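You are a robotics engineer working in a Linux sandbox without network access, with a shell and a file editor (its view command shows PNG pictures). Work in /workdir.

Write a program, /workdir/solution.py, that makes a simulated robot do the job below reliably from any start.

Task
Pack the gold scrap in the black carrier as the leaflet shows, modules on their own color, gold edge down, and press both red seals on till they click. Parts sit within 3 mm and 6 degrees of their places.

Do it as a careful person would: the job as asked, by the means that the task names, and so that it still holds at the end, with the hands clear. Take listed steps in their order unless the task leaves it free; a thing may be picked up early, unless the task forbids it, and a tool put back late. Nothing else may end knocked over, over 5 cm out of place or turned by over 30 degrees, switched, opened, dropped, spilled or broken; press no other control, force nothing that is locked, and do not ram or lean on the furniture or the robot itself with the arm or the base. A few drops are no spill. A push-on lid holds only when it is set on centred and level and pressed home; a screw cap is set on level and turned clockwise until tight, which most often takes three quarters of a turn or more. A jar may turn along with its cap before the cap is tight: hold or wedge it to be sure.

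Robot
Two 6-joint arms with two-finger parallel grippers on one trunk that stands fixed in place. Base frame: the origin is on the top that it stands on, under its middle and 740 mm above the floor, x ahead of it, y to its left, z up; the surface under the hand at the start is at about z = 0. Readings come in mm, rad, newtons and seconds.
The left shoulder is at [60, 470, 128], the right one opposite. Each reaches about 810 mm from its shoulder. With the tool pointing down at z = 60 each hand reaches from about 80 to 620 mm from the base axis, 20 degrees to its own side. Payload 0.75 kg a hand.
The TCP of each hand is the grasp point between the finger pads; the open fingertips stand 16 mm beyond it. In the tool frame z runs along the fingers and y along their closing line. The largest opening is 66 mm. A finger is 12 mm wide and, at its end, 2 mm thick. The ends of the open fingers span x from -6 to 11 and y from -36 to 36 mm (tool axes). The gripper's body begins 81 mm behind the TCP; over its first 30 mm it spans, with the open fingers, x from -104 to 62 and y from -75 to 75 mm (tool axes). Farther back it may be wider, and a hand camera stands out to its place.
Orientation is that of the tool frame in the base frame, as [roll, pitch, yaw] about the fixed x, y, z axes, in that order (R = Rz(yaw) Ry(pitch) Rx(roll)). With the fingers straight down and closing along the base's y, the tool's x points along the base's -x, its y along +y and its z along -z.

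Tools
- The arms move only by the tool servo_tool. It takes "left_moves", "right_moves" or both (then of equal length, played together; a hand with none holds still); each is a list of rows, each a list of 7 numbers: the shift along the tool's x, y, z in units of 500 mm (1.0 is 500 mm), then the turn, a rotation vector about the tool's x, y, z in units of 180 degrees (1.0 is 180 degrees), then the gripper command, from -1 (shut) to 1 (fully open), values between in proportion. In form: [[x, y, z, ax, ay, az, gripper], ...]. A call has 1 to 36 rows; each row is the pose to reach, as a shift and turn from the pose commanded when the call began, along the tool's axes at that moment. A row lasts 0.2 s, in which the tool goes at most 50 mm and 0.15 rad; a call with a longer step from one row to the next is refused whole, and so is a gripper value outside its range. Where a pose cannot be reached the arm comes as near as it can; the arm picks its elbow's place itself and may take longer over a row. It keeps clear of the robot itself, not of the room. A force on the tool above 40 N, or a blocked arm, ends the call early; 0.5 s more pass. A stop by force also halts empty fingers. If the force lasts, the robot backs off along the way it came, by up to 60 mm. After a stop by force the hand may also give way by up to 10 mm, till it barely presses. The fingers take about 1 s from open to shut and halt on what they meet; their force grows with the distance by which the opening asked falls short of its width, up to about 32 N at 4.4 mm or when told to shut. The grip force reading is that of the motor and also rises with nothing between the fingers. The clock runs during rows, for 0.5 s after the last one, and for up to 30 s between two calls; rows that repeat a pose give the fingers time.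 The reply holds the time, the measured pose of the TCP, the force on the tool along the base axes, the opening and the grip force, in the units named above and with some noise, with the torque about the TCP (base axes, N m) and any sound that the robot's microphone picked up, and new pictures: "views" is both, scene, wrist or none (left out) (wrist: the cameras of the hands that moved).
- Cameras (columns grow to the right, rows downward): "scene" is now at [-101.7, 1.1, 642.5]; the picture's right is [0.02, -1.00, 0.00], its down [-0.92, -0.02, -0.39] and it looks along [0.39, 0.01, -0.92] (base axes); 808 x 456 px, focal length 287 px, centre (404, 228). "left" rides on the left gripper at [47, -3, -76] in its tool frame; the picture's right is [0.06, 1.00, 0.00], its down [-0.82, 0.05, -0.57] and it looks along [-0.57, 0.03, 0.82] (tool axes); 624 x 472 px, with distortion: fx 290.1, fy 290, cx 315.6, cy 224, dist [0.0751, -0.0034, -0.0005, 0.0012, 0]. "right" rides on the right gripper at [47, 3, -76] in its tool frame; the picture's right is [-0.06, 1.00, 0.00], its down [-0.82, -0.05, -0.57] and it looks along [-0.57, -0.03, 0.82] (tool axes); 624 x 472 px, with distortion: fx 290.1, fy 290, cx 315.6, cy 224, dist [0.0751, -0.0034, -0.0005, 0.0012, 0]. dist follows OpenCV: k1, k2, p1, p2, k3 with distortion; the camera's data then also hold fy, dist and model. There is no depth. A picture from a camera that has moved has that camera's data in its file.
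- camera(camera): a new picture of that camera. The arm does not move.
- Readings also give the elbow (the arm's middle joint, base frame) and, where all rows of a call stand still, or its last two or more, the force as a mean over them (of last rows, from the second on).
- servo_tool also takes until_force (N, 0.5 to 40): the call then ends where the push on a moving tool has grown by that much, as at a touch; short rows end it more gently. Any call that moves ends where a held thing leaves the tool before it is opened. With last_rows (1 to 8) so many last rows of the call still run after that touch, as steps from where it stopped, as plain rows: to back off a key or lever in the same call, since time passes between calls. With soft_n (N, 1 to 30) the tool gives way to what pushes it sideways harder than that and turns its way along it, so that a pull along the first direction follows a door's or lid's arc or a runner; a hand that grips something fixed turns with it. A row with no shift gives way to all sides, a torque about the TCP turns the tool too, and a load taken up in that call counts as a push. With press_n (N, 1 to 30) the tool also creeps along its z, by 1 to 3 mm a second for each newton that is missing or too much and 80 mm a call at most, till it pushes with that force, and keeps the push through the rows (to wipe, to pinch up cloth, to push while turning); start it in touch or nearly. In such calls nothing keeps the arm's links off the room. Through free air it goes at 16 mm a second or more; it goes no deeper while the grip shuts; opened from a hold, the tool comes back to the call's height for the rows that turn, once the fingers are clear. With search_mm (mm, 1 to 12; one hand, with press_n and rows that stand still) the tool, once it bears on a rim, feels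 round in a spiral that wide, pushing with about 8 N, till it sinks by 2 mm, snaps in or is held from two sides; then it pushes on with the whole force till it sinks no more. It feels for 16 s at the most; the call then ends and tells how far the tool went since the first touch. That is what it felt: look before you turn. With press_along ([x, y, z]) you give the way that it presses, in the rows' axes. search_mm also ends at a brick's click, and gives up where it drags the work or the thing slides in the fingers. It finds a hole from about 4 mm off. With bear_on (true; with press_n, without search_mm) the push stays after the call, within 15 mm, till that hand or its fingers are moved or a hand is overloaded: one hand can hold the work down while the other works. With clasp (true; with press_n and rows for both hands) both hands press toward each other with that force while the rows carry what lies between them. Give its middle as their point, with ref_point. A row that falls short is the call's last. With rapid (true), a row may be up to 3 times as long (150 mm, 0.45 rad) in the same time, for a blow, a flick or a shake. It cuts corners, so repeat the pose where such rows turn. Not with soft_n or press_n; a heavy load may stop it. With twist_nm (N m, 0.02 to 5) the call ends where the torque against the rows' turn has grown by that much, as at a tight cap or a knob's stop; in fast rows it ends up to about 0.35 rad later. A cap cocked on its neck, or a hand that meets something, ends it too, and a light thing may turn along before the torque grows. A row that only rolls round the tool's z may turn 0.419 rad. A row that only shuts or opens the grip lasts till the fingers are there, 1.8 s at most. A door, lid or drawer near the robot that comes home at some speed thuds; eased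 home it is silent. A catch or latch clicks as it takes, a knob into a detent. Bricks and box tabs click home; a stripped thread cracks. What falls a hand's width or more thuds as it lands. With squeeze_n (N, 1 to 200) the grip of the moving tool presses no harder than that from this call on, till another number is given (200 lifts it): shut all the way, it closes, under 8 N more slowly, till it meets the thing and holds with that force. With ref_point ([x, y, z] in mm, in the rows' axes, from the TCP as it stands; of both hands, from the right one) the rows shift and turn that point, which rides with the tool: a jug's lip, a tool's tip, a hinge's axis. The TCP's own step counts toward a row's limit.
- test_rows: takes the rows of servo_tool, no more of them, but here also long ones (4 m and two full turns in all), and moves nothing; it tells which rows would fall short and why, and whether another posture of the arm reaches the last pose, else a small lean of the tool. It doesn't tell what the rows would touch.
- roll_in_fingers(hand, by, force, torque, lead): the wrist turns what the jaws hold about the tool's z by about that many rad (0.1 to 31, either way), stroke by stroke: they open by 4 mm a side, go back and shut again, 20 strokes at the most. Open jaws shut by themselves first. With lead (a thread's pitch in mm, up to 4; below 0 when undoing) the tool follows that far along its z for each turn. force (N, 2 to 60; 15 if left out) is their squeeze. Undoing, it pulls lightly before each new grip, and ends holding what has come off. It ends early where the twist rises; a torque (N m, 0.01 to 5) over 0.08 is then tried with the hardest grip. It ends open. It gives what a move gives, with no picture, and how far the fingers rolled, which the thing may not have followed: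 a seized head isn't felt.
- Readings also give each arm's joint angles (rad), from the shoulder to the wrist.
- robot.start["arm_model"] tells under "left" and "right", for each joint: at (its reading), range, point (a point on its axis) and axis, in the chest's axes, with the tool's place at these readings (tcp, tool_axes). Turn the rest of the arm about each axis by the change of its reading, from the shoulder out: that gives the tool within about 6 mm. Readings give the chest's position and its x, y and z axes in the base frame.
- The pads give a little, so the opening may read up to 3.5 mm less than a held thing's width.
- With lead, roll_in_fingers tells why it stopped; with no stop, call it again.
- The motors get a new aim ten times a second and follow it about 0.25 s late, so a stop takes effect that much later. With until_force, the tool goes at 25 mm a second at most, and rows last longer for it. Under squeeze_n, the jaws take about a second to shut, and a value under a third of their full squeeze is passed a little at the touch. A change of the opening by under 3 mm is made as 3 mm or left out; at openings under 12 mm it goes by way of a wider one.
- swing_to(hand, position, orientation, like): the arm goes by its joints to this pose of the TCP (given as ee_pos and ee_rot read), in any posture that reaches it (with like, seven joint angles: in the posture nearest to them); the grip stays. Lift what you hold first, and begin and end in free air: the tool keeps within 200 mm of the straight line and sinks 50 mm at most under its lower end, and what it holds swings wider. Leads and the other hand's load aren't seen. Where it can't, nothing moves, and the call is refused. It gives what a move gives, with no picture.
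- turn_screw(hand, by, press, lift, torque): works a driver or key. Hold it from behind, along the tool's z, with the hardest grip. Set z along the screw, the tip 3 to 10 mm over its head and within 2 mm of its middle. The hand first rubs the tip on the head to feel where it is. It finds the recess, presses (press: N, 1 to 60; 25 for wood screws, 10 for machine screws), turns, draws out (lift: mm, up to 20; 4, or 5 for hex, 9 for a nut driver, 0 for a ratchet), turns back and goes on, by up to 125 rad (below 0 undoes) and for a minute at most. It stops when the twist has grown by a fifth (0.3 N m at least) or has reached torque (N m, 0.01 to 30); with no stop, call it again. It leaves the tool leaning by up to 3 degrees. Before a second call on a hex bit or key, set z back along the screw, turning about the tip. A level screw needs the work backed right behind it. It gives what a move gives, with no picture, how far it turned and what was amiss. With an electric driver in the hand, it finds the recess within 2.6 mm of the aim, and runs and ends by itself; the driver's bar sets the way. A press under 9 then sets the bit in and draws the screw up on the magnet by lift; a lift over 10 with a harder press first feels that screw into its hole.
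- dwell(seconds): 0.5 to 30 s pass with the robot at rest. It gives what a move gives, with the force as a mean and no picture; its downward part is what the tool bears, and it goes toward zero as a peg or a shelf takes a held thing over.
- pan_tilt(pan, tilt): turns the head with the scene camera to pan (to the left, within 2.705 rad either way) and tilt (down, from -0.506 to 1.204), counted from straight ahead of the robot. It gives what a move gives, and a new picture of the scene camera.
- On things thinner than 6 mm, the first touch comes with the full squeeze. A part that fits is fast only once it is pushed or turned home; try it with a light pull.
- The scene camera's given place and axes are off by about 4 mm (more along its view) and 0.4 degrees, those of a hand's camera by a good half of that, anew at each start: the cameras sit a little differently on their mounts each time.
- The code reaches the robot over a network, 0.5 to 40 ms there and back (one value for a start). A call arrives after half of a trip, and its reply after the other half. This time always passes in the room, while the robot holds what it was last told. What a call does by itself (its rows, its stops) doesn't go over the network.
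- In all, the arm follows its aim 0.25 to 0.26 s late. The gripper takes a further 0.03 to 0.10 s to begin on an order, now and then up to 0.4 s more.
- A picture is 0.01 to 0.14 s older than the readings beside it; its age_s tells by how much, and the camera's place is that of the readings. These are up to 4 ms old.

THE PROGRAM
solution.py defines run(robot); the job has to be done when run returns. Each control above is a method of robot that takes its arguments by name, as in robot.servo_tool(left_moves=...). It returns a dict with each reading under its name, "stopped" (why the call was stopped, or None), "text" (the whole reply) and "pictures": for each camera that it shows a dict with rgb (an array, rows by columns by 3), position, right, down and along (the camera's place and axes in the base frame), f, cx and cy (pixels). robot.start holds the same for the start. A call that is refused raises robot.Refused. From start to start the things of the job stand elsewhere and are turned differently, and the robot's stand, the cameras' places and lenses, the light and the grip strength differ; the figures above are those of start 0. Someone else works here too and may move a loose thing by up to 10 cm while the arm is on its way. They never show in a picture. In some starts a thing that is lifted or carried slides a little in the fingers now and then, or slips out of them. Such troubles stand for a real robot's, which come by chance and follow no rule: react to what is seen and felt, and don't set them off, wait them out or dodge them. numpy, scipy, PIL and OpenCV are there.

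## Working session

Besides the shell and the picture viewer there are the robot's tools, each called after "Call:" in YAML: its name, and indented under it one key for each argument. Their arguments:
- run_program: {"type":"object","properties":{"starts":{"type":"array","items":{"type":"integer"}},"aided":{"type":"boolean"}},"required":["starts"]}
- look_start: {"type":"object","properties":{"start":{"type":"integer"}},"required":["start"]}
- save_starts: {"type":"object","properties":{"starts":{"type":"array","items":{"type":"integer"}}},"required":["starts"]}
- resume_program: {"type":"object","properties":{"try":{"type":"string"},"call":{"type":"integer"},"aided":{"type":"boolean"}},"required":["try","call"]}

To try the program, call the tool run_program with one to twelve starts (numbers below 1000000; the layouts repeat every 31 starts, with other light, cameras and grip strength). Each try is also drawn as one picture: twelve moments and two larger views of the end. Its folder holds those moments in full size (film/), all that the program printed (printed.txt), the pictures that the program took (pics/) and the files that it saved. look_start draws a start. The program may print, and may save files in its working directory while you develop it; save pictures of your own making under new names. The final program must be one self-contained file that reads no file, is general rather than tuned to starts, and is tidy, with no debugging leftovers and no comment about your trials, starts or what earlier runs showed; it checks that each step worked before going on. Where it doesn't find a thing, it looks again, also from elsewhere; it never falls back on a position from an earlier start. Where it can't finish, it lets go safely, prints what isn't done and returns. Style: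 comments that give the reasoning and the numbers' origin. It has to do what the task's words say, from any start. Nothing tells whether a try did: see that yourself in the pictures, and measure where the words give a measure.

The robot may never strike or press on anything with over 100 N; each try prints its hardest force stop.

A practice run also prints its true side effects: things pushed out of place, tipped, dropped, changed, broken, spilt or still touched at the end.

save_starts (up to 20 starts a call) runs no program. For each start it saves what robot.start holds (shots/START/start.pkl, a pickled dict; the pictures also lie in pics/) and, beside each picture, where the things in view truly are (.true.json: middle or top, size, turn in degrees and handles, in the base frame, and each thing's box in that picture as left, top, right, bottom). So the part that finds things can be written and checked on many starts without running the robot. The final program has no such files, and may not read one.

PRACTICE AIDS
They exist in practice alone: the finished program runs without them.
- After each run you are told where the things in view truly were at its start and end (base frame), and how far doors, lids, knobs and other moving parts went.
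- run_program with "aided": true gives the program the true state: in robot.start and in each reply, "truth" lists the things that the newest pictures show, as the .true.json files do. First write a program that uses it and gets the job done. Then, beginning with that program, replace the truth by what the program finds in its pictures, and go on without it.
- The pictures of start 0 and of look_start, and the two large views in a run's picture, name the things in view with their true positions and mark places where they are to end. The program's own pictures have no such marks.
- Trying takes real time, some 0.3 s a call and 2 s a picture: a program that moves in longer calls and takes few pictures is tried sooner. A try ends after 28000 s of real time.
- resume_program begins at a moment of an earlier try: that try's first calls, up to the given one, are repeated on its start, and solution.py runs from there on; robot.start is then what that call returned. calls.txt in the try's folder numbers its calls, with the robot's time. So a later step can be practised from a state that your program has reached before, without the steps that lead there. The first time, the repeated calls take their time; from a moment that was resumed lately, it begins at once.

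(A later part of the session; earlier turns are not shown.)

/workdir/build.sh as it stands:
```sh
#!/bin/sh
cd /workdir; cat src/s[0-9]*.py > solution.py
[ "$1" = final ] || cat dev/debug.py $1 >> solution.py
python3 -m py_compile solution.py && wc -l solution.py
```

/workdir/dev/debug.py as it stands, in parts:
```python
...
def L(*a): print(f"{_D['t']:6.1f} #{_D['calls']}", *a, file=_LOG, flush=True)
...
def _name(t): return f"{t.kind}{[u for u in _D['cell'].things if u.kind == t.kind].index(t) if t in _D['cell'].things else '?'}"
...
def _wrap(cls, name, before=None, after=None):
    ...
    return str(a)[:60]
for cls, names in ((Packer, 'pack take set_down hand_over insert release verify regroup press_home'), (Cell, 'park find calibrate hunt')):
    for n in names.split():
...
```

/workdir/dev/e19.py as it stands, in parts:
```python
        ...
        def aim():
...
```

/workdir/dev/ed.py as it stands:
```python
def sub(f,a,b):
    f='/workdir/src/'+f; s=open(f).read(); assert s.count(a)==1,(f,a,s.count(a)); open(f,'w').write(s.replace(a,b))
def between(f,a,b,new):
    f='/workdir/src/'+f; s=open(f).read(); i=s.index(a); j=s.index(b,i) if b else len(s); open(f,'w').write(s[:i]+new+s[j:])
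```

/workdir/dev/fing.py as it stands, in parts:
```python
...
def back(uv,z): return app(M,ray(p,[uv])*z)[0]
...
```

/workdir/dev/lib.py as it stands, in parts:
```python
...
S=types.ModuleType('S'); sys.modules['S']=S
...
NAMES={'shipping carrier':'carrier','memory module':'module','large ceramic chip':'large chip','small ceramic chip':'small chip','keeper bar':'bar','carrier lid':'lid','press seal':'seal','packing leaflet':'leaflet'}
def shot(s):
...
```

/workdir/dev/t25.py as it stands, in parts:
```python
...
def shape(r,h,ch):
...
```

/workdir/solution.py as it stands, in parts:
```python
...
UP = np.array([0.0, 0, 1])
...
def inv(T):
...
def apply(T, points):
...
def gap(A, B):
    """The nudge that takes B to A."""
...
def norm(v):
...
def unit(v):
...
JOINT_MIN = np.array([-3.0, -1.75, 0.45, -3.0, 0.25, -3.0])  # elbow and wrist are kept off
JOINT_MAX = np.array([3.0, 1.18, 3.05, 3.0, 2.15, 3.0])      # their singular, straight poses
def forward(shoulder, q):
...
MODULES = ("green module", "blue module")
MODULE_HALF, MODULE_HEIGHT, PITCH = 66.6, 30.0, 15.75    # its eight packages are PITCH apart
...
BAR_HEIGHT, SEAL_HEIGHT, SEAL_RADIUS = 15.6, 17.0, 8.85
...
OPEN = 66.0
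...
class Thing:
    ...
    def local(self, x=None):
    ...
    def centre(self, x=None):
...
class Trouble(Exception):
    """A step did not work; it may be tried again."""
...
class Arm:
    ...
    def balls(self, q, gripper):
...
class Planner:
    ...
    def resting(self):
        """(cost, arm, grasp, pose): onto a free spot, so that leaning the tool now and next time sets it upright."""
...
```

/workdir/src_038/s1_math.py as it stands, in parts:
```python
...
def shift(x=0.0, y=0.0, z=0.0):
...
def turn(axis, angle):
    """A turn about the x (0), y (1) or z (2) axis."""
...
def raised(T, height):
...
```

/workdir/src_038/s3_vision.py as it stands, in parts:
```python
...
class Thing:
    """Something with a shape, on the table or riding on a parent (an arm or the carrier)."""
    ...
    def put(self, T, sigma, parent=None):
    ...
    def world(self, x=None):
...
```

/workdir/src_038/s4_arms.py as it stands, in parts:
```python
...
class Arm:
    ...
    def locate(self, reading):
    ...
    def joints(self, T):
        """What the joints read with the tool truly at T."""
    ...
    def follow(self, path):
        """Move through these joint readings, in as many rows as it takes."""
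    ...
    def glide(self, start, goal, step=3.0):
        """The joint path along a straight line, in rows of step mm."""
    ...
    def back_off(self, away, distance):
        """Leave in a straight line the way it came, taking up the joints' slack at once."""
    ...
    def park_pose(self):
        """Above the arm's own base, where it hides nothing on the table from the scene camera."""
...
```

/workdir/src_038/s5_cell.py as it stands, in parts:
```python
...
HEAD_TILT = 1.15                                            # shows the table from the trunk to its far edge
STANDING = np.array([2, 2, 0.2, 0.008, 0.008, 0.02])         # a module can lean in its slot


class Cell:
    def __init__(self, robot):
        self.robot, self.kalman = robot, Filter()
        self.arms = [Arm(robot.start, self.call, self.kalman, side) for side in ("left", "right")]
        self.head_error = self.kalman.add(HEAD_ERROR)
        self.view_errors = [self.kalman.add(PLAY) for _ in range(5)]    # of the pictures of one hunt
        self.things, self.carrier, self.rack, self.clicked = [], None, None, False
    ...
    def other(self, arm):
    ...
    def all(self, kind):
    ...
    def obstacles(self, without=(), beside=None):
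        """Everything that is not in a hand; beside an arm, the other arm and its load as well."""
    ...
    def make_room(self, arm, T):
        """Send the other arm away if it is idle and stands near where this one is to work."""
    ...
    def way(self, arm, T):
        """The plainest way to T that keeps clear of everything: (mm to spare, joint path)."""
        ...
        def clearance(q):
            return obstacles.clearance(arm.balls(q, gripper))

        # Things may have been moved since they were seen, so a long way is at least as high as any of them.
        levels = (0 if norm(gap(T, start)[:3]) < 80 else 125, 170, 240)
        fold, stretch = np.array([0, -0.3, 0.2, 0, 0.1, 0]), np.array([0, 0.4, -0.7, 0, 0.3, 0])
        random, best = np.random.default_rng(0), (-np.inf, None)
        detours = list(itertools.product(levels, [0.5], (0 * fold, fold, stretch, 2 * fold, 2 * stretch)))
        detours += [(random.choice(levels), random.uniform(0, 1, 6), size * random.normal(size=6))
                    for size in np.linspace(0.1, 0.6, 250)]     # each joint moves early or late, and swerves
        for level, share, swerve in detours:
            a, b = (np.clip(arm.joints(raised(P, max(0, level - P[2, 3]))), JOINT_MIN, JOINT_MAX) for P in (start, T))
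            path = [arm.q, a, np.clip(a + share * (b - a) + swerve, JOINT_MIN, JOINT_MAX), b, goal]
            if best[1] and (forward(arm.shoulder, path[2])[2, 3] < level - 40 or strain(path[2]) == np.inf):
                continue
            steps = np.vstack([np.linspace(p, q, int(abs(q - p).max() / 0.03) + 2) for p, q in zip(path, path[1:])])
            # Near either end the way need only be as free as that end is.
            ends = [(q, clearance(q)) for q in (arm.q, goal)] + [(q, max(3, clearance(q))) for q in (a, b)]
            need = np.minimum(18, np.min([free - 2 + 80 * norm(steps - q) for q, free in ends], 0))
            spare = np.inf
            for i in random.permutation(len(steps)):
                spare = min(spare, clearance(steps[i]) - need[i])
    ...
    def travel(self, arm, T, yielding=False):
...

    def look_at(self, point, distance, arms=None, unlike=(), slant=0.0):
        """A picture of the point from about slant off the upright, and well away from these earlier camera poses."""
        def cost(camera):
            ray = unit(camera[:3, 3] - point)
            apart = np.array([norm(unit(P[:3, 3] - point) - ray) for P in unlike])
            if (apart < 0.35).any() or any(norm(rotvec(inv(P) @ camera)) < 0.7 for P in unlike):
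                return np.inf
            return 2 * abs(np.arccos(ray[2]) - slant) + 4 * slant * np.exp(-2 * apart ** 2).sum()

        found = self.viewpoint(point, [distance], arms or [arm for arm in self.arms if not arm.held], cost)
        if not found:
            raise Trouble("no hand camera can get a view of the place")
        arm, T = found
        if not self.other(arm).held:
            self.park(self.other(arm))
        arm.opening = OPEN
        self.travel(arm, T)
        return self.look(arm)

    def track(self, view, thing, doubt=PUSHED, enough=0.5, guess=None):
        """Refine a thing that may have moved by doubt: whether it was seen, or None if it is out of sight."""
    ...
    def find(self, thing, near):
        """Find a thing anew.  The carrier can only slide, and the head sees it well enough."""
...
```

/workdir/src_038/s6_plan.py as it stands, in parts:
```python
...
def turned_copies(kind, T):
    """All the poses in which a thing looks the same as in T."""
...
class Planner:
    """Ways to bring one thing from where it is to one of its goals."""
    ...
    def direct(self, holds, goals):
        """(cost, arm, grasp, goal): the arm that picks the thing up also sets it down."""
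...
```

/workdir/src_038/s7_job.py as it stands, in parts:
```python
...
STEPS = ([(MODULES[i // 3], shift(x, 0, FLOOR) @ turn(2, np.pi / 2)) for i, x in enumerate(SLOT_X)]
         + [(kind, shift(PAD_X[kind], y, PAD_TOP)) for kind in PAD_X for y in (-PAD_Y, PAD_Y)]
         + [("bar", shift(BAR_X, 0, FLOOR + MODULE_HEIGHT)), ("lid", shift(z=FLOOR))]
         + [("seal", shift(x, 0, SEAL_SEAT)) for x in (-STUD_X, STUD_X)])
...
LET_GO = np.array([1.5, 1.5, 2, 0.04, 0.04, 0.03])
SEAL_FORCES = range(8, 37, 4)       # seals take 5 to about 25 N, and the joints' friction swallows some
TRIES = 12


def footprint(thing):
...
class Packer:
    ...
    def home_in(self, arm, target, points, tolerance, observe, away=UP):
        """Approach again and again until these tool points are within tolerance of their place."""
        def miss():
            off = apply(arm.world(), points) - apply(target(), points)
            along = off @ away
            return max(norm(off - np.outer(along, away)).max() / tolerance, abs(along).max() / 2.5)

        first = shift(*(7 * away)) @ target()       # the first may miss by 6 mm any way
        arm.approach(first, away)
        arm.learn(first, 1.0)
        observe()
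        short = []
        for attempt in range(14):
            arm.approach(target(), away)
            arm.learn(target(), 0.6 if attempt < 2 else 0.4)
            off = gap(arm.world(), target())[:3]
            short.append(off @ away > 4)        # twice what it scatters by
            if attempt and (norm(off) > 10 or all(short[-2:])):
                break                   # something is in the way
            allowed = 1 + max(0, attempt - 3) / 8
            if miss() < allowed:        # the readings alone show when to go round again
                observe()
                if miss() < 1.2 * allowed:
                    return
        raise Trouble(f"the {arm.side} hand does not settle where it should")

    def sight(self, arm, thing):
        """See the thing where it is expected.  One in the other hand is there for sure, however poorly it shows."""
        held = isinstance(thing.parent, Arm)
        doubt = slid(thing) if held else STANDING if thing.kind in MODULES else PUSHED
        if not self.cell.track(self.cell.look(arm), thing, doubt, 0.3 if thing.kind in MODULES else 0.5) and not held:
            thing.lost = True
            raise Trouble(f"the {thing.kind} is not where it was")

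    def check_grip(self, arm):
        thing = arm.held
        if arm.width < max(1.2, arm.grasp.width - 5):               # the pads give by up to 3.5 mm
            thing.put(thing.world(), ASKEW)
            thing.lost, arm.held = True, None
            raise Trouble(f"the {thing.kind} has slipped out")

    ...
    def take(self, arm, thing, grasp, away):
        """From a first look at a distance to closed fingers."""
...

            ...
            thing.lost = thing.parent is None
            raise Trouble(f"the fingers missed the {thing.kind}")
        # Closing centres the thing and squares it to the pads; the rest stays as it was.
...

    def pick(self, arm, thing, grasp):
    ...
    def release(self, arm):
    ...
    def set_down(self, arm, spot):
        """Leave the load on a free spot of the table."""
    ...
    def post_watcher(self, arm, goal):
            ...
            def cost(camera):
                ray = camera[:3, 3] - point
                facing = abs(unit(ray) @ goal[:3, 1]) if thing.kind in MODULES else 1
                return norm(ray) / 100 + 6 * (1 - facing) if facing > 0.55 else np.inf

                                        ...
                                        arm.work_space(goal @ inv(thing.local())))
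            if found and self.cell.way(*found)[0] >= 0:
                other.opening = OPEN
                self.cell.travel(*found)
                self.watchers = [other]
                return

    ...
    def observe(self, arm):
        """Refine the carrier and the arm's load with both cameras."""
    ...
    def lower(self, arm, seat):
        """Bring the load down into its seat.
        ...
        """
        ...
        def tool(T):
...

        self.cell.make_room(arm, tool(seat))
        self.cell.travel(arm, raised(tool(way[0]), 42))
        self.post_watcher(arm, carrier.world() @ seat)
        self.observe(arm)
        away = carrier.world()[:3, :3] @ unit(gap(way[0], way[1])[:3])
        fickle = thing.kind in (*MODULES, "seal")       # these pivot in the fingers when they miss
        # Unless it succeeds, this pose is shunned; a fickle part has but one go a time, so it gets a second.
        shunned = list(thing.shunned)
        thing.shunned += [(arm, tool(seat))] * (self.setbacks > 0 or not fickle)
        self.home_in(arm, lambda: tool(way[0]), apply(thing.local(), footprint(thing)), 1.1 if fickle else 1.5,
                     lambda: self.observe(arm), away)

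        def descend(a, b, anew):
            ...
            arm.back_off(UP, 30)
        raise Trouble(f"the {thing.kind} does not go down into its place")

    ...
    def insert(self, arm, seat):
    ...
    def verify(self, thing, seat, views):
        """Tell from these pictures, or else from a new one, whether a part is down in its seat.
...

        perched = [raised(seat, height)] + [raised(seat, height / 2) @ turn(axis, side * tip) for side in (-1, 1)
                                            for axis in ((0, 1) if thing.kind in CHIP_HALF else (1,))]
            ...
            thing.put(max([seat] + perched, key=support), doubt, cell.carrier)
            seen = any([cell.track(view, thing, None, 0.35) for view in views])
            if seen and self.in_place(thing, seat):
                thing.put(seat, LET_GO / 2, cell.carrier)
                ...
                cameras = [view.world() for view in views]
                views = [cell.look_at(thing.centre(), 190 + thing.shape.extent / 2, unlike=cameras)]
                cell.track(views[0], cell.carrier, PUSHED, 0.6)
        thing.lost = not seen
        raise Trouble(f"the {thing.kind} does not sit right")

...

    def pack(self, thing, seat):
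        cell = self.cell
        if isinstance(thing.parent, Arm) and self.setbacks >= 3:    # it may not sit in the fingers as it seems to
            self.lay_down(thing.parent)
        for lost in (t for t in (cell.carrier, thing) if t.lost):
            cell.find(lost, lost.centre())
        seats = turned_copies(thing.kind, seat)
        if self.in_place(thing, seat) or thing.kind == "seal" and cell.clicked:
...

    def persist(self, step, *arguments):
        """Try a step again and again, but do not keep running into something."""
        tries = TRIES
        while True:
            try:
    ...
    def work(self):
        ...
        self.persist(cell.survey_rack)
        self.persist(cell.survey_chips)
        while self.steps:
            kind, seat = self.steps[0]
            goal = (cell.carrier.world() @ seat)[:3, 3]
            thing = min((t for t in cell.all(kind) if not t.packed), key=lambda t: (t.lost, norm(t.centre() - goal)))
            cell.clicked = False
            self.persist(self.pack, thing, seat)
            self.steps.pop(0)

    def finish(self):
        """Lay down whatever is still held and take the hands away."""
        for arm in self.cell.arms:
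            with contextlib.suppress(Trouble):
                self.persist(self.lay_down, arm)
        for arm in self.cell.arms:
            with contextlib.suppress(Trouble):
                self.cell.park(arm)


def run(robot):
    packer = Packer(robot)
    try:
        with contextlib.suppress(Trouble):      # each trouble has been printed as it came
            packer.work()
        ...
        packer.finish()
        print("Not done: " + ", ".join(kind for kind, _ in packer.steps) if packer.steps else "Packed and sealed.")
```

```bash
cd /workdir && for f in runs/0{39,40,41}_*/printed.txt; do echo "$(basename $(dirname $f) | cut -c10-): $(sed -E 's/the //; s/ module/M/; s/does not go down into its place/nodown/; s/does not sit right/nosit/; s/hand does not settle where it should/nosettle/; s/has slipped out/SLIP/; s/fingers missed the /miss /; s/is not where it was/moved/; s/Packed and sealed./OK/' $f | tr '\n' ';' | cut -c1-330)"; done; sed -n 90,288p src/s2_shapes.py
```

```text
310: OK;
311: miss seal;OK;
312: greenM nodown;blueM nodown;OK;
313: greenM nodown;OK;
314: OK;
315: OK;
316: left nosettle;blueM nodown;OK;
317: right nosettle;greenM nodown;greenM nodown;right arm was stopped: stopped in row 11 (right hand): the held thing left the tool; the commanded pose is now the measured one;large chip SLIP;large chip nodown;OK;
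318: blueM nodown;OK;
319: greenM nodown;seal nodown;OK;
320: right arm was stopped: stopped in row 7 (right hand): the held thing left the tool; the commanded pose is now the measured one;blueM SLIP;OK;
321: seal moved;seal nodown;OK;
322: right nosettle;right arm was stopped: stopped in row 5 (right hand): the held thing left the tool; the commanded pose is now the measured one;blueM SLIP;right arm was stopped: stopped in row 6 (right hand): the held thing left the tool; the commanded pose is now the measured one;blueM SLIP;OK;
323: greenM nodown;OK;
324: OK;
325: lid moved;OK;
326: OK;
327: greenM nodown;greenM nodown;greenM nodown;OK;
328: OK;
329: blueM nodown;seal moved;OK;
330: seal moved;OK;
331: right arm was stopped: stopped in row 6 (right hand): the held thing left the tool; the commanded pose is now the measured one;blueM SLIP;OK;
332: large chip nodown;small chip nodown;miss seal;OK;
333: OK;
334: right arm was stopped: stopped in row 6 (right hand): the held thing left the tool; the commanded pose is now the measured one;greenM SLIP;blueM nodown;right nosettle;OK;
335: lid nodown;left nosettle;left nosettle;left nosettle;left nosettle;lid moved;lid nodown;lid nodown;lid nodown;left nosettle;lid nodown;lid nodown;left arm was stopped: stopped in row 17 (left hand): the held thing left the tool; the commanded pose is now the measured one;lid SLIP;Not done: lid, seal, seal;
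336: greenM nodown;OK;
337: right arm was stopped: stopped in row 18 (right hand): the held thing left the tool; the commanded pose is now the measured one;blueM SLIP;OK;
338: seal nodown;seal nodown;OK;
339: right nosettle;right nosettle;OK;
340: seal nodown;seal nodown;OK;
            axes = [np.linspace(-1, 1, int(np.ceil(2 * h / step)) + 1) for h in box[3:]]
            grid = np.stack(np.meshgrid(*axes), -1).reshape(-1, 3)
            parts.append(box[:3] + grid[abs(grid).max(1) == 1] * box[3:])
        return np.vstack(parts)


# The carrier's frame: the origin under its middle, x toward the chips.
FLOOR = 8.0
SLOT_X = -100.0 + 20 * np.arange(6)     # three green stripes, then three blue ones
SLOT_TOP = 26.0
PAD_X = {"large chip": 48.0, "small chip": 99.0}
PAD_Y, PAD_TOP, GUIDE_TOP = 38.0, 13.45, 19.0
CHIP_HALF = {"large chip": 24.5, "small chip": 17.5}
BAR_X, HOLE_X, POST_TOP = -50.0, 63.0, 52.0
STUD_X, STUD_TOP, SEAL_SEAT = 152.0, 24.5, 13.2
MODULES = ("green module", "blue module")
MODULE_HALF, MODULE_HEIGHT, PITCH = 66.6, 30.0, 15.75    # its eight packages are PITCH apart
PINS, PLATE_TOP = 3.3, 7.1              # heights on a chip
BAR_HEIGHT, SEAL_HEIGHT, SEAL_RADIUS = 15.6, 17.0, 8.85
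LID_TOP, HANDLE_TOP, TAB_TOP = 56.0, 74.0, 4.0
RACK_Y, RACK_FLOOR = -65.0 + 26 * np.arange(6), 8.0
PEDESTAL_TOP = 16.0                     # the chips wait on foam blocks
LEAFLET_LEAN = 30 * DEG
TABLE_X, TABLE_Y = (-80, 720), 720      # as far as either arm can work
TABLE_MIDDLE = np.array([320.0, 0, 0])


# Each shape's colour, used to seed searches, is (log R/G, log B/G, log brightness) less the table's.
def carrier_shape():
    s = Shape((-0.10, 0.21, -0.76), (0, 0, FLOOR), 250, 190, 360, 0.06)
    s.box(0, 0, 168, 84, 0, FLOOR)
    s.prism(rectangle(0, 0, 168, 84), rounded(0, FLOOR, 2.0), DARK, 6)
    for i, x in enumerate(SLOT_X):
        s.patch(rectangle(x, 0, 6.05, 50), FLOOR, GREEN if i < 3 else BLUE, 4)
    for side in (-1, 1):
        s.box(BAR_X, side * 63.5, 62, 7.5, FLOOR, SLOT_TOP)
        s.box(BAR_X + side * HOLE_X, 0, 3, 3, FLOOR, POST_TOP)
        s.box(side * STUD_X, 0, 4, 4, FLOOR, STUD_TOP)
        for kind, tint in (("large chip", PURPLE), ("small chip", LIGHT)):
            x, half = PAD_X[kind], CHIP_HALF[kind]
            s.box(x, side * PAD_Y, half - 6, half - 6, FLOOR, PAD_TOP)
            s.patch(rectangle(x, side * PAD_Y, half - 6, half - 6), PAD_TOP, tint)
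            for cx, cy in rectangle(x, side * PAD_Y, half - 1.25, half - 1.25):
                s.box(cx, cy, 4.75, 4.75, FLOOR, GUIDE_TOP)
    return s


def rack_shape():
    """The wooden rack with its modules in it."""
    s = Shape((0.05, -0.02, -0.7), (0, 0, RACK_FLOOR), 150, 105, 180, 0.1)
    s.box(0, 0, 72, 79, 0, RACK_FLOOR)
    s.prism(rectangle(0, 0, 72, 79), [(0, 0), (0, RACK_FLOOR)], DARK, 8)
    for side in (-1, 1):
        s.box(side * 55, 0, 6, 79, RACK_FLOOR, 20)
    for y in RACK_Y:
        s.prism(rectangle(0, y, MODULE_HALF, 1.3), [(0, RACK_FLOOR), (0, RACK_FLOOR + MODULE_HEIGHT)], DARK, 8)
    return s


def module_shape(tint, colour):
    s = Shape(colour, (0, 0, MODULE_HEIGHT), 18, 67, 180, 0.22, 0.4)
    s.box(0, 0, MODULE_HALF, 0.65, 0, MODULE_HEIGHT)
    s.box(0, 0, MODULE_HALF - 6, 1.9, 8, 21)
    s.core = np.array([(x, 0, z) for x in np.linspace(-61, 61, 7) for z in (15, 26)])
    lit = (tint + LIGHT) / 2
    for end in (-1, 1):     # from above, only the rim's ends tell where along its length it is
        s.edge((end * MODULE_HALF, -0.6, MODULE_HEIGHT), (end * MODULE_HALF, 0.6, MODULE_HEIGHT),
               (-end * 0.5, 0, 0.87), (0, 0, 0), (end, 0, 0), tint, 0.4)
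        s.lines += 1
    for side in (-1, 1):
        for end in (-1, 1):
            a, b = (0, side * 0.65, MODULE_HEIGHT), (end * MODULE_HALF, side * 0.65, MODULE_HEIGHT)
            s.edge(a, b, UP, (0, side, 0), (0, side, 0), tint, 4)
            s.edge(a, b, -UP, (0, side, 0), (0, side, 0), lit, 6)
            s.lines += 1

        def mark(start, end, depth, out, tint, step):
            # The glossy face mirrors its surroundings when seen more than 60 degrees off its normal.
            s.edge((start[0], side * depth, start[1]), (end[0], side * depth, end[1]),
                   (0, side * 0.87, -0.5), (0, 0, 0), out, tint, step)

        for end in (-1, 1):
            mark((end * MODULE_HALF, 6), (end * MODULE_HALF, MODULE_HEIGHT), 0, (end, 0, 0), tint, 3)
            s.lines += 1
        mark((-64, 5.1), (64, 5.1), 0.7, UP, GOLD, 6)
        s.lines += 1
        for x in PITCH * np.arange(-3.5, 4):    # the black packages
            mark((x - 5.5, 21), (x + 5.5, 21), 0.65, -UP, lit, 11)
            mark((x - 5.5, 8), (x - 5.5, 21), 1.3, (1, 0, 0), lit, 13)
            mark((x + 5.5, 8), (x + 5.5, 21), 1.3, (-1, 0, 0), lit, 13)
        s.lines += 1
    return s


def chip_shape(half, tint, profile, unlit):
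    """A ceramic plate with a gold cap on top and a block of gold pins below.  Faces that are not
    turned up to the lamps look nearly black."""
    s = Shape((0.13, -0.29, -0.40), (0, 0, 8), half, 1.4 * half, 90, 0.08, 0.2)
    s.box(0, 0, half, half, PINS, PLATE_TOP)
    s.box(0, 0, half - 2, half - 2, 0, PINS)
    s.prism(rectangle(0, 0, 0.547 * half, 0.547 * half), [(0, PLATE_TOP), (0, 8)], GOLD, 2.5)
    s.stance = 1
    s.prism(rectangle(0, 0, half, half), profile, tint)
    s.stance = -1
    s.patch(rectangle(0, 0, half, half), PLATE_TOP, unlit)
    s.patch(rectangle(0, 0, half - 2, half - 2), 0, GOLD + LIGHT / 2)
    s.core = np.c_[np.vstack([[0, 0], rectangle(0, 0, 0.4 * half, 0.4 * half)]), np.full(5, 6)]
    s.core_colours += [(0.09, -0.26, 0.05), (-0.08, -0.12, 0.5)]        # gold mirrors the lamps, up to a white glint
    return s


def bar_shape():
    s = Shape((0.52, 0.34, -0.40), (0, 0, BAR_HEIGHT), 100, 70, 180, 0.2)
    s.box(0, 0, 70, 7.9, 0, BAR_HEIGHT)
    s.prism(rectangle(0, 0, 70, 7.9), [(0, 0), (0, BAR_HEIGHT)], PINK)
    s.core = np.linspace((-66, 0, 8), (66, 0, 8), 9)
    for side in (-1, 1):
        s.patch(circle(side * HOLE_X, 0, 3.75, 12), BAR_HEIGHT, DARK)
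    return s


def lid_shape(tabs):
    """The handle, the clear shell's top edges and the black tabs, which do not show against the carrier."""
    s = Shape((-0.04, 0.10, -0.35), (0, 0, LID_TOP), 170, 170, 180, 0.05)
    s.box(0, 0, 130, 76, 0, LID_TOP)
    s.box(0, 0, 35, 9, LID_TOP, HANDLE_TOP)
    s.prism(rectangle(0, 0, 34.7, 8.9), rounded(LID_TOP - 1.5, HANDLE_TOP, 3.0), DARK)
    s.core, s.core_colours = np.linspace((-30, 0, 65), (30, 0, 65), 5), [(-0.10, 0.20, -0.9)]
    corners = np.c_[rectangle(0, 0, 126.7, 75.4), np.full(4, LID_TOP - 0.3)]
    for a, b in zip(corners, np.roll(corners, 1, 0)):
        side = unit((a + b) * (1, 1, 0))
        s.edge(a, b, side, UP, side + UP, DARK, 14)
        s.lines += 1
    for side in (-1, 1):
        s.box(side * 148, 0, 18, 16, 0, TAB_TOP)
        if tabs:
            s.prism(rectangle(side * 148, 0, 18, 16.1), [(0, 0), (0, TAB_TOP)], DARK)
    return s


def seal_shape():
    """A cap as high as it is wide: only the groove under its top tells which way it lies."""
    s = Shape((1.13, 0.07, -0.74), (0, 0, 0.7 * SEAL_HEIGHT), 20, 15, 1, 0.3, 0.7)
    s.box(0, 0, SEAL_RADIUS - 1, SEAL_RADIUS - 1, 0, SEAL_HEIGHT)
    rim = circle(0, 0, SEAL_RADIUS)
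    s.prism(rim, [(0, 0), (0, SEAL_HEIGHT - 0.7), (0.7, SEAL_HEIGHT)], RED, 2.5)
    for a, b in zip(rim, np.roll(rim, -1, 0)):
        s.edge(np.r_[a, 12.9], np.r_[b, 12.9], np.r_[unit(a + b), 0], (0, 0, 0), UP, LIGHT, 2.5)
    s.lines += 1
    bore = circle(0, 0, 4.2, 12)
    for a, b in zip(bore, np.roll(bore, -1, 0)):
        s.edge(np.r_[a, 0], np.r_[b, 0], -UP, (0, 0, 0), np.r_[a + b, 0], DARK, 2)
    s.core = np.array([(0, 0, 4), (0, 0, 13)])
    return s


def leaflet_shape():
    """A board that leans back; the origin is the middle of its front edge on the table."""
    s = Shape((-0.06, 0.13, 0.06), (15, 0, 30), 400, 230, 150, 0.05, 0.15)
    for z in range(0, 265, 15):
        front = (z + 5) * np.tan(LEAFLET_LEAN)
        s.box((front + 195) / 2, 0, (195 - front) / 2, 211, z, z + 15)
    face = turn(1, LEAFLET_LEAN - np.pi / 2)
    for side in (-1, 1):
        s.edge((0, side * 210, 0), (160, side * 210, 0), (0, 0, 1), (0, 0, -1), (0, side, 0), WHITE, 5, face)
        s.lines += 1
    s.edge((0, -210, 0), (0, 210, 0), (0, 0, 1), (0, 0, -1), (-1, 0, 0), WHITE, 10, face)
    return s


# One finger's outline as the hand camera sees it, in the tool frame with y from the finger's pad.
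FINGER = np.array([[18.29, 24.11, -34.79], [7.95, 2.0, 16.0], [7.95, -0.05, 16.0], [-1.7, -0.1, 16.0],
                   [-28.52, 7.43, -57.33]])
TIP = np.array([3.0, 0, 16])            # the middle between the fingertips
OPEN = 66.0


def fingers_shape():
    """The open fingers' sharp edges: they tell how the hand camera really sits on its mount."""
    s = Shape()
    for side in (-1, 1):
        for a, b, out in (((16.8, 20.96, -27.5), (8.77, 3.72, 12.5), (1, 0, 1)),
                          ((7.9, -0.01, 16.0), (2.6, -0.08, 15.95), (0, -1, 0)),
                          ((-3.64, 0.46, 10.5), (-25.95, 6.71, -50.3), (0, -1, 0))):
            a, b = (np.array([a, b]) + (0, OPEN / 2, 0)) * (1, side, 1)
            s.edge(a, b, (0, 0, 1), (0, 0, -1), np.multiply(out, (1, side, 1)), DARK, norm(b - a) / 20)
            s.lines += 1
    return s


SHAPES = {"carrier": carrier_shape(),
          "green module": module_shape(GREEN, (-0.55, -0.20, -0.9)),
          "blue module": module_shape(BLUE, (-0.35, 0.55, -0.8)),
          "large chip": chip_shape(CHIP_HALF["large chip"], PURPLE, [(0, PINS), (0, PLATE_TOP)], PURPLE + DARK),
          "small chip": chip_shape(CHIP_HALF["small chip"], GREY, [(0, PLATE_TOP)], DARK + GREY / 4),
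          "bar": bar_shape(), "lid": lid_shape(True), "lid over carrier": lid_shape(False), "seal": seal_shape(),
          "rack": rack_shape(), "leaflet": leaflet_shape(), "fingers": fingers_shape()}
```

```bash
cd /workdir && grep -n "packed\|self.steps\|reach_cost\|facing" src/*.py dev/*.py | grep -v "^dev/e[0-9]" | cut -c1-170; head -3 layouts.txt | cut -c1-400; ls dev | tr '\n' ' '; ls shots | wc -l; df -h /workdir | tail -1
```

```text
src/s3_vision.py:51:        self.packed = self.lost = False
src/s5_cell.py:189:            facing = abs(unit(view.world()[:3, 3] - thing.centre()) @ thing.world()[:3, 1]) > 0.5
src/s5_cell.py:190:            if facing or not isinstance(thing.parent, Arm):     # edge on, the fingers hide a held one's end
src/s5_cell.py:192:            if facing:      # the row of packages also fits when it is shifted by one or two
src/s6_plan.py:11:    def __init__(self, tips, facing, lean, width, opening, cost=0.0, places=True):
src/s6_plan.py:13:        self.T = shift(*tips) @ facing @ shift(z=-5 * abs(np.sin(lean))) @ turn(1, lean) @ shift(*-TIP)
src/s6_plan.py:33:        return [Grasp((x, 0, MODULE_HEIGHT - 11), facing, lean, 3.0, 16, (abs(x) - 32) / 30, x * facing[0, 0] > 0)
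src/s6_plan.py:34:                for x, facing, lean in itertools.product((-54, -44, -32, 32, 44, 54), quarters[::2], LEANS[1:-1])
src/s6_plan.py:38:        return [Grasp((0, 0, z), side @ facing, lean, width, width + play, cost + 11 - play, side is EYE)
src/s6_plan.py:40:                for facing, lean, play in itertools.product(quarters, LEANS, (11, 6))]
src/s6_plan.py:45:        return ([Grasp((x, 0, 4), facing, lean, 15.8, 34, abs(x) / 8) for x in (0, -40, 40) for facing in quarters[::2]
src/s6_plan.py:47:    return [Grasp((0, 0, LID_TOP + 3), facing, lean, 18, 34) for facing in quarters[::2] for lean in LEANS]
src/s6_plan.py:56:def reach_cost(arm, T):
src/s6_plan.py:100:        options = [(reach_cost(arm, T @ g.T) + g.cost + 0.3 * arm.parked, arm, g)
src/s6_plan.py:107:        options = [(cost + reach_cost(arm, goal @ g.T), arm, g, goal)
src/s6_plan.py:158:            options = [(cost + reach_cost(arm, spot @ T @ grasp.T), arm, grasp, spot @ T) for spot in spots]
src/s7_job.py:55:        self.kalman, self.watchers, self.steps = self.cell.kalman, [], list(STEPS)
src/s7_job.py:201:                facing = abs(unit(ray) @ goal[:3, 1]) if thing.kind in MODULES else 1
src/s7_job.py:202:                return norm(ray) / 100 + 6 * (1 - facing) if facing > 0.55 else np.inf
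src/s7_job.py:215:        if self.steps[0][0] in CHIP_HALF:
src/s7_job.py:218:                if chip.packed and chip.kind in CHIP_HALF:
src/s7_job.py:424:                return reach_cost(arm, T @ arm.grasp.T) + planner.risk(arm, T, arm.grasp)
src/s7_job.py:429:        thing.packed = True
src/s7_job.py:468:        while self.steps:
src/s7_job.py:469:            kind, seat = self.steps[0]
src/s7_job.py:471:            thing = min((t for t in cell.all(kind) if not t.packed), key=lambda t: (t.lost, norm(t.centre() - goal)))
src/s7_job.py:474:            self.steps.pop(0)
dev/drop.py:32:        L('GAVE UP', _name(a[0])); print('GAVE UP', a[0].kind); a[0].packed = True; s.finish()
dev/h2.py:21:    n=sum(t.packed for t in cell.all(me.kind)); seat=[s for k,s in S.STEPS if k==me.kind][n]
dev/resume.py:13:    p.steps = list(STEPS)[sum(t.packed for t in cell.things):]
dev/resume.py:20:        thing = min((t for t in cell.all(kind) if not t.packed), key=lambda t: (t.lost, norm(t.centre() - goal)))
dev/t13.py:3:    c,v,d=restore(run,n); t=[t for t in c.all('green module') if t.parent is c.carrier and not t.packed][0]
dev/t15.py:6:    print(run,[ (t.kind,fmt(t.world()),t.packed) for t in c.things if 'small' in t.kind])
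dev/t15.py:7:    th=[t for t in c.all('small chip') if not t.packed]
dev/t15.py:8:    k=sum(t.packed for t in c.all('small chip'))
dev/t17.py:11:    else: t=min((t for t in c.things if t.kind in S.MODULES and not t.packed),key=lambda t:S.norm((t.world()[:3,3]-d['arm'].world()[:3,3])[:2]*[.3,1]))
dev/t20.py:10:    tool=c.carrier.world()@cp@arm.grasp.T; print(arm.joints(tool),S.reach_cost(arm,tool),S.Planner(c,t).crowding(arm,tool,arm.grasp.opening))
dev/t26.py:6:    t=[t for t in c.things if t.kind=='seal' and not t.packed][0]
dev/t6.py:3:for t in c.things: print(t.kind,fmt(t.world()),t.packed)
dev/t6.py:7:        a=S.reach_cost(arm,th.world()@g.T); b=[S.reach_cost(arm,G@g.T) for G in goals]
dev/z1.py:1:"""z1.py run kind n n n: zoom on the last held/packed thing of the kind, raw and overlay"""
--- 0
   shipping carrier [336.0, 168.0, 52.0] (310,-80,26|-90)
   memory module [4.0, 133.0, 30.0] (285,-435,23|-90) (285,-409,23|-90) (285,-383,23|-90) (285,-357,23|-90) (285,-331,23|-90) (285,-305,23|-90)
base.py c19.pkl c22.pkl c23.pkl car.pkl car1.py car2.py car3.py col.py debug.py drop.py e1.py e10.py e11.py e12.py e13.py e14.py e15.py e16.py e17.py e18.py e19.py e2.py e20.py e21.py e22.py e23.py e24.py e25.py e26.py e27.py e28.py e29.py e3.py e30.py e31.py e32.py e4.py e5.py e6.py e7.py e8.py e9.py ed.py exp.py fing.py fit0.py fr.py fr2.py fr3.py fr4.py fr5.py geo.py geo2.py geo3.py h1.py h2.py idx.py k1.py kin.py leaf.py lg.sh lib.py lib_old.py m2.py m3.py m4.py measure.py mounts.pkl ov.py r77.py resume.py seals.py sheet.py t.py t1.py t10.py t11.py t12.py t13.py t14.py t15.py t16.py t17.py t18.py t19.py t1b.py t1c.py t2.py t20.py t21.py t22.py t23.py t24.py t25.py t26.py t27.py t28.py t29.py t3.py t30.py t4.py t5.py t6.py t7.py t8.py t9.py vw.py z1.py zc.py 31
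/dev/vda        252G   16G   66G  20% /
```

```bash
cd /workdir && cat > /tmp/t3.py <<'E'
import sys
sys.path.insert(0,'/workdir/dev')
from lib import *
class R:
    Refused=Exception
    def __init__(s,st): s.start=st
def cellfor(s):
    st,tr=shot(s); c=S.Cell(R(st))
    for a in c.arms: a.locate(a.park_pose()); a.parked=True
    for o in tr:
        k=NAMES.get(o['name'])
        if k in('carrier','lid','bar','seal'):
            t=S.Thing(c.kalman,k,S.shift(*o['centre'][:2])@S.turn(2,np.radians(o['yaw']))); c.things.append(t)
    c.carrier=c.all('carrier')[0]
    return c
for s in sorted(int(x.split('/')[-1]) for x in glob.glob('/workdir/shots/*')):
    c=cellfor(s); lid=c.all('lid')[0]; out=[]
    goals=S.turned_copies('lid',c.carrier.world()@S.shift(z=8))
    for hv in (60,105):
        S.HOVER=hv
        p=S.Planner(c,lid); d=p.direct(p.holds,goals)
        if d:
            _,arm,g,goal=d
            out.append(f"{d[0]:5.1f} {arm.side[0]} lean {np.degrees(np.arccos(-g.T[2,2])):3.0f} q2@pick {arm.joints(S.raised(lid.world()@g.T,110))[2]:.2f} @goal {arm.joints(S.raised(goal@g.T,102))[[2,4]]}")
        else: out.append('none')
    print(s,lid.world()[:2,3].round(),c.carrier.world()[:2,3].round(),' | '.join(out))
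E
python3 /tmp/t3.py
```

```text
0 [213. 278.] [310. -80.]   1.5 l lean  20 q2@pick 1.98 @goal [0.68 1.45] |   1.8 l lean  30 q2@pick 1.94 @goal [1.02 1.13]
1 [384. 552.] [165. 169.]   0.3 l lean   0 q2@pick 1.79 @goal [1.86 1.41] |   0.3 l lean   0 q2@pick 1.79 @goal [1.86 1.41]
2 [401. 325.] [293. -64.]   0.9 l lean  20 q2@pick 1.95 @goal [0.91 1.34] |   1.3 l lean  20 q2@pick 1.95 @goal [0.91 1.34]
3 [419. 274.] [284. -33.]   0.5 l lean  10 q2@pick 1.32 @goal [0.83 1.56] |   0.9 l lean  20 q2@pick 1.78 @goal [1.07 1.31]
4 [381. 409.] [204.  29.]   0.3 l lean   0 q2@pick 1.83 @goal [1.19 1.57] |   0.3 l lean   0 q2@pick 1.83 @goal [1.19 1.57]
5 [412. 425.] [182. 106.]   0.3 l lean   0 q2@pick 1.71 @goal [1.59 1.45] |   0.3 l lean   0 q2@pick 1.71 @goal [1.59 1.45]
6 [298. 570.] [183. 189.]   0.3 l lean   0 q2@pick 2.05 @goal [1.89 1.41] |   0.3 l lean   0 q2@pick 2.05 @goal [1.89 1.41]
7 [328. 314.] [232.  19.]   0.3 l lean   0 q2@pick 1.89 @goal [1.07 1.62] |   0.3 l lean   0 q2@pick 1.89 @goal [1.07 1.62]
8 [330. 382.] [197.  30.]   0.3 l lean   0 q2@pick 1.98 @goal [1.21 1.56] |   0.3 l lean   0 q2@pick 1.98 @goal [1.21 1.56]
9 [259. 339.] [299. -55.]   0.9 l lean  20 q2@pick 2.00 @goal [0.93 1.35] |   1.2 l lean  20 q2@pick 2.00 @goal [0.93 1.35]
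10 [348. 428.] [290.  16.]   0.3 l lean   0 q2@pick 1.94 @goal [0.91 1.68] |   0.5 l lean  10 q2@pick 2.04 @goal [1.12 1.44]
11 [305. 256.] [278. -66.]   0.9 l lean  20 q2@pick 1.69 @goal [0.91 1.36] |   1.3 l lean  20 q2@pick 1.69 @goal [0.91 1.36]
12 [311. 350.] [236. -30.]   0.5 l lean  10 q2@pick 2.02 @goal [0.96 1.51] |   0.5 l lean  10 q2@pick 1.95 @goal [1.  1.5]
13 [312. 280.] [211. -60.]   0.5 l lean  10 q2@pick 1.96 @goal [0.82 1.55] |   0.9 l lean  20 q2@pick 2.06 @goal [1.12 1.24]
14 [296. 419.] [274.  46.]   0.3 l lean   0 q2@pick 2.10 @goal [1.12 1.6 ] |   0.3 l lean   0 q2@pick 2.10 @goal [1.12 1.6 ]
15 [196. 276.] [265. -73.]   0.9 l lean  20 q2@pick 2.01 @goal [0.89 1.38] |   1.5 l lean  20 q2@pick 2.01 @goal [0.89 1.38]
16 [285. 278.] [246. -75.]   1.0 l lean  20 q2@pick 1.69 @goal [0.85 1.44] |   1.7 l lean  20 q2@pick 1.69 @goal [0.85 1.44]
17 [293. 283.] [313. -57.]   1.0 l lean  20 q2@pick 1.69 @goal [0.86 1.38] |   1.7 l lean  20 q2@pick 1.69 @goal [0.86 1.38]
18 [285. 243.] [278. -67.]   0.9 l lean  20 q2@pick 1.65 @goal [0.93 1.33] |   1.2 l lean  20 q2@pick 1.65 @goal [0.93 1.33]
19 [290. 449.] [246.  79.]   0.3 l lean   0 q2@pick 2.12 @goal [1.36 1.51] |   0.3 l lean   0 q2@pick 2.12 @goal [1.36 1.51]
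20 [345. 484.] [299.  91.]   0.3 l lean   0 q2@pick 1.96 @goal [1.28 1.54] |   0.3 l lean   0 q2@pick 1.96 @goal [1.28 1.54]
21 [333. 337.] [173.  23.]   0.3 l lean   0 q2@pick 1.92 @goal [1.21 1.56] |   0.3 l lean   0 q2@pick 1.92 @goal [1.21 1.56]
22 [433. 411.] [214.  31.]   0.3 l lean   0 q2@pick 1.64 @goal [1.19 1.57] |   0.3 l lean   0 q2@pick 1.64 @goal [1.19 1.57]
23 [239. 273.] [270. -62.]   0.9 l lean  20 q2@pick 2.17 @goal [0.93 1.34] |   1.0 l lean  20 q2@pick 1.88 @goal [0.98 1.32]
24 [323. 402.] [251.  88.]   0.3 l lean   0 q2@pick 2.00 @goal [1.42 1.5 ] |   0.3 l lean   0 q2@pick 2.00 @goal [1.42 1.5 ]
25 [226. 269.] [ 282. -104.]   4.3 l lean  40 q2@pick 1.80 @goal [0.57 1.51] |   7.1 l lean  40 q2@pick 1.80 @goal [0.57 1.51]
26 [327. 402.] [201.  31.]   0.3 l lean   0 q2@pick 1.99 @goal [1.21 1.57] |   0.3 l lean   0 q2@pick 1.99 @goal [1.21 1.57]
27 [358. 390.] [292.  64.]   0.3 l lean   0 q2@pick 1.88 @goal [1.2  1.57] |   0.3 l lean   0 q2@pick 1.88 @goal [1.2  1.57]
28 [325. 278.] [305. -38.]   0.8 l lean  10 q2@pick 1.69 @goal [0.72 1.6 ] |   0.9 l lean  20 q2@pick 1.57 @goal [1.04 1.3 ]
29 [374. 400.] [284.  30.]   0.3 l lean   0 q2@pick 1.84 @goal [1.03 1.63] |   0.3 l lean   0 q2@pick 1.84 @goal [1.03 1.63]
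30 [131. 268.] [236. -42.]   0.5 l lean  10 q2@pick 2.14 @goal [0.91 1.51] |   0.8 l lean  10 q2@pick 2.14 @goal [0.96 1.49]
```

```bash
cd /workdir && cp -r src src_039 && cat > dev/e42.py <<'E'
import sys; sys.path.insert(0,'/workdir/dev')
from ed import *
# 1. a way's height counts from the lowest point of hand and load
sub('s5_cell.py','''            return obstacles.clearance(arm.balls(q, gripper))

        # Things may have been moved since they were seen, so a long way is at least as high as any of them.
        levels = (0 if norm(gap(T, start)[:3]) < 80 else 125, 170, 240)
''','''            return obstacles.clearance(arm.balls(q, gripper))

        def lowest(P):
            return apply(P, gripper[:, :3])[:, 2].min()

        # Things may have been moved since they were seen, and a stretched arm can trail 30 mm below its
        # aim.  So on a long way, hand and load stay that much above the highest, the lid's handle.
        levels = (0 if norm(gap(T, start)[:3]) < 80 else 105, 150, 220)
''')
sub('s5_cell.py','''            a, b = (np.clip(arm.joints(raised(P, max(0, level - P[2, 3]))), JOINT_MIN, JOINT_MAX) for P in (start, T))
''','''            a, b = (np.clip(arm.joints(raised(P, max(0, level - lowest(P)))), JOINT_MIN, JOINT_MAX) for P in (start, T))
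''')
sub('s5_cell.py','''(forward(arm.shoulder, path[2])[2, 3] < level - 40 or''','''(lowest(forward(arm.shoulder, path[2])) < level - 40 or''')
# 2. facing views
sub('s5_cell.py','''# a module can lean in its slot

''','''# a module can lean in its slot
FACING = 0.55       # a module's glossy face shows its packages up to 60 degrees off its normal


def facing(camera, T):
    """How squarely a camera faces a module in pose T: from 0, edge on, to 1."""
    return abs(unit(camera[:3, 3] - apply(T, UP * MODULE_HEIGHT / 2)) @ T[:3, 1])

''')
sub('s5_cell.py','''            facing = abs(unit(view.world()[:3, 3] - thing.centre()) @ thing.world()[:3, 1]) > 0.5
            if facing or not''','''            face_on = facing(view.world(), thing.world()) > FACING - 0.05
            if face_on or not''')
sub('s5_cell.py','''            if facing:      # the row''','''            if face_on:     # the row''')
sub('s5_cell.py','''slant=0.0):
        """A picture of the point from about slant off the upright, and well away from these earlier camera poses."""
''','''slant=0.0, fit=lambda camera: True):
        """A picture of the point from about slant off the upright, and well away from these earlier camera poses."""
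''')
sub('s5_cell.py','''for P in unlike):
                return np.inf''','''for P in unlike) or not fit(camera):
                return np.inf''')
between('s7_job.py','''                ray = camera[:3, 3] - point
''','''            found = self''','''                square = facing(camera, goal) if thing.kind in MODULES else 1
                return norm(camera[:3, 3] - point) / 100 + 6 * (1 - square) if square > FACING else np.inf

''')
sub('s7_job.py','''self.cell.way(*found)[0] >= 0:
                other.opening = OPEN
                self.cell.travel(*found)
''','''self.cell.way(*found)[0] > -6:     # a viewpoint may be a little tighter than a way
                other.opening = OPEN
                self.cell.travel(*found, yielding=True)
''')
sub('s7_job.py','''        perched = [raised(seat, height)]''','''        def telling(camera):    # edge on, a module with one end up looks all but the same
            return thing.kind not in MODULES or facing(camera, cell.carrier.world() @ seat) > FACING - 0.05

        perched = [raised(seat, height)]''')
sub('s7_job.py','''            seen = any([cell.track(view, thing, None, 0.35) for view in views])
''','''            seen = any([cell.track(view, thing, None, 0.35) and telling(view.world()) for view in views])
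''')
sub('s7_job.py','''                views = [cell.look_at(thing.centre(), 190 + thing.shape.extent / 2, unlike=cameras)]
''','''                views = [cell.look_at(thing.centre(), 190 + thing.shape.extent / 2, unlike=cameras,
                                      slant=0.8 * (thing.kind in MODULES), fit=telling)]
''')
# 3. the lid is lined up above the bar
sub('s7_job.py','''        self.cell.make_room(arm, tool(seat))
        self.cell.travel(arm, raised(tool(way[0]), 42))
''','''        # The lid's wall passes the bar's end with only 6 mm to spare, so the lid is lined up above the bar first.
        stations = [(raised(seat, MODULE_HEIGHT + BAR_HEIGHT + 8), 3)] * (thing.kind == "lid")
        fickle = thing.kind in (*MODULES, "seal")       # these pivot in the fingers when they miss
        stations += [(way[0], 1.1 if fickle else 1.5)]
        self.cell.make_room(arm, tool(seat))
        self.cell.travel(arm, raised(tool(stations[0][0]), 42))
''')
sub('s7_job.py','''        fickle = thing.kind in (*MODULES, "seal")       # these pivot in the fingers when they miss
        # Unless''','''        # Unless''')
sub('s7_job.py','''        self.home_in(arm, lambda: tool(way[0]), apply(thing.local(), footprint(thing)), 1.1 if fickle else 1.5,
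                     lambda: self.observe(arm), away)
''','''        for station, tolerance in stations:
            self.home_in(arm, lambda: tool(station), apply(thing.local(), footprint(thing)), tolerance,
                         lambda: self.observe(arm), away)
''')
# 4. review
sub('s7_job.py','''self.steps = self.cell.kalman, [], list(STEPS)
''','''self.steps = self.cell.kalman, [], list(STEPS)
        self.done = []          # (thing, seat) of the steps that are behind
''')
sub('s7_job.py','''    def pack(self, thing, seat):
        cell = self.cell
''','''    def recover(self, thing):
        for lost in (t for t in (self.cell.carrier, thing) if t.lost):
            self.cell.find(lost, lost.centre())

    def pack(self, thing, seat):
        cell = self.cell
''')
sub('s7_job.py','''        for lost in (t for t in (cell.carrier, thing) if t.lost):
            cell.find(lost, lost.centre())
''','''        self.recover(thing)
''')
sub('s7_job.py','''        thing.packed = True

''','''        thing.packed = True

    def take_off(self, thing):
        """Leave the thing on the table, if it is in a hand or on the carrier."""
        self.recover(thing)
        beyond = abs(apply(inv(self.cell.carrier.world()), thing.centre())) - self.cell.carrier.shape.boxes[0, 3:]
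        if isinstance(thing.parent, Arm) or beyond[:2].max() < 10:
            plan = Planner(self.cell, thing).resting()
            if not plan:
                raise Trouble(f"there is no room to lay the {thing.kind} down")
            _, arm, grasp, spot = plan
            if not arm.held:
                self.pick(arm, thing, grasp)
            self.set_down(arm, spot)

    def review(self, cover):
        """A bar or lid that will not go on may rest on a part that is out of its seat.  Take such steps back."""
        self.persist(self.take_off, cover)
        for i, (thing, seat) in reversed(list(enumerate(self.done))):
            if thing.kind in MODULES and self.cell.all("bar")[0].packed:    # a bar that sits right holds them down
                break
            try:
                self.verify(thing, seat, [])
            except Trouble as trouble:
                print(trouble)
                del self.done[i]
                self.steps.insert(0, (thing.kind, seat))
                thing.packed, thing.lost = False, True
                self.persist(self.take_off if thing.kind == "bar" else self.recover, thing)

''')
sub('s7_job.py','''    def persist(self, step, *arguments):
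        """Try a step again and again, but do not keep running into something."""
        tries = TRIES
''','''    def persist(self, step, *arguments, tries=TRIES):
        """Try a step again and again, but do not keep running into something."""
''')
between('s7_job.py','''        self.persist(cell.survey_chips)
''','''    def finish(self)''','''        self.persist(cell.survey_chips)
        self.pack_all()

    def pack_all(self):
        cell, reviews = self.cell, REVIEWS
        while self.steps:
            kind, seat = self.steps[0]
            goal = (cell.carrier.world() @ seat)[:3, 3]
            thing = min((t for t in cell.all(kind) if not t.packed), key=lambda t: (t.lost, norm(t.centre() - goal)))
            cell.clicked = False
            wary = kind in ("bar", "lid") and reviews > 0       # trying these again could upset what lies under them
            try:
                self.persist(self.pack, thing, seat, tries=1 if wary else TRIES)
            except Trouble:
                if not wary:
                    raise
                reviews -= 1
                with contextlib.suppress(Trouble):
                    self.review(thing)
            else:
                self.done.append((thing, self.steps.pop(0)[1]))

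''')
sub('s7_job.py','TRIES = 12\n','TRIES, REVIEWS = 12, 4\n')
E
python3 dev/e42.py && ./build.sh final && awk 'length>120{print FILENAME": "FNR}' src/*.py; diff -r src_039 src | grep -c '^[<>]'; cp final_039.py solution.py
```

```text
2347 solution.py
115
```

```bash
cd /workdir && cat > dev/e43.py <<'E'
import sys; sys.path.insert(0,'/workdir/dev')
from ed import *
sub('s7_job.py',"@ seat) > FACING - 0.05","@ seat) > FACING")
sub('s7_job.py',"0.35) and telling(view.world()) for","0.35) and (last or telling(view.world())) for")
E
python3 dev/e43.py; sed -i "s/regroup press_home'/regroup press_home review take_off'/" dev/debug.py
cat > dev/sab.py <<'E'
# ---- dev: leave one module and the bar badly seated without telling the program, to practise the review
_SB = dict(n=0, pick=None, bar=False)
_insert = Packer.insert
def _sinsert(s, arm, seat):
    t = arm.held
    if _SB['pick'] is None:
        _SB['rng'] = np.random.default_rng(int(abs(s.cell.robot.start['left_ee_pos'][0] * 1e4))); _SB['pick'] = int(_SB['rng'].integers(0, 6))
    R = _SB['rng']; mod = t.kind in MODULES and len(s.done) == _SB['pick'] and not _SB['n']; bar = t.kind == 'bar' and not _SB['bar'] and _SB.get('fixed')
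    if not (mod or bar): return _insert(s, arm, seat)
    s.lower(arm, seat); C = s.cell.carrier.world()
    if mod:
        _SB['n'] = 1; _SB['thing'] = t; d = (C @ seat)[:3, 0] * R.choice([-1, 1]) * R.uniform(5, 12); up, down = 26, 9
    else:
        _SB['bar'] = True; d = C[:3, :3] @ [-R.uniform(8, 14), R.uniform(-8, 8), 0]; up, down = 22, 6
    arm.back_off(UP, up); T = arm.world(); P = shift(*d) @ T
    arm.follow(arm.glide(T, P) + arm.glide(P, raised(P, -down)))
    s.release(arm); t.put(seat, LET_GO / 2, s.cell.carrier); L('SABOTAGE', _name(t), d)
Packer.insert = _sinsert
_wrap(Packer, 'review', after=lambda r, s, c: _SB.update(fixed=True))
E
./build.sh dev/sab.py
```

```text
2473 solution.py
```

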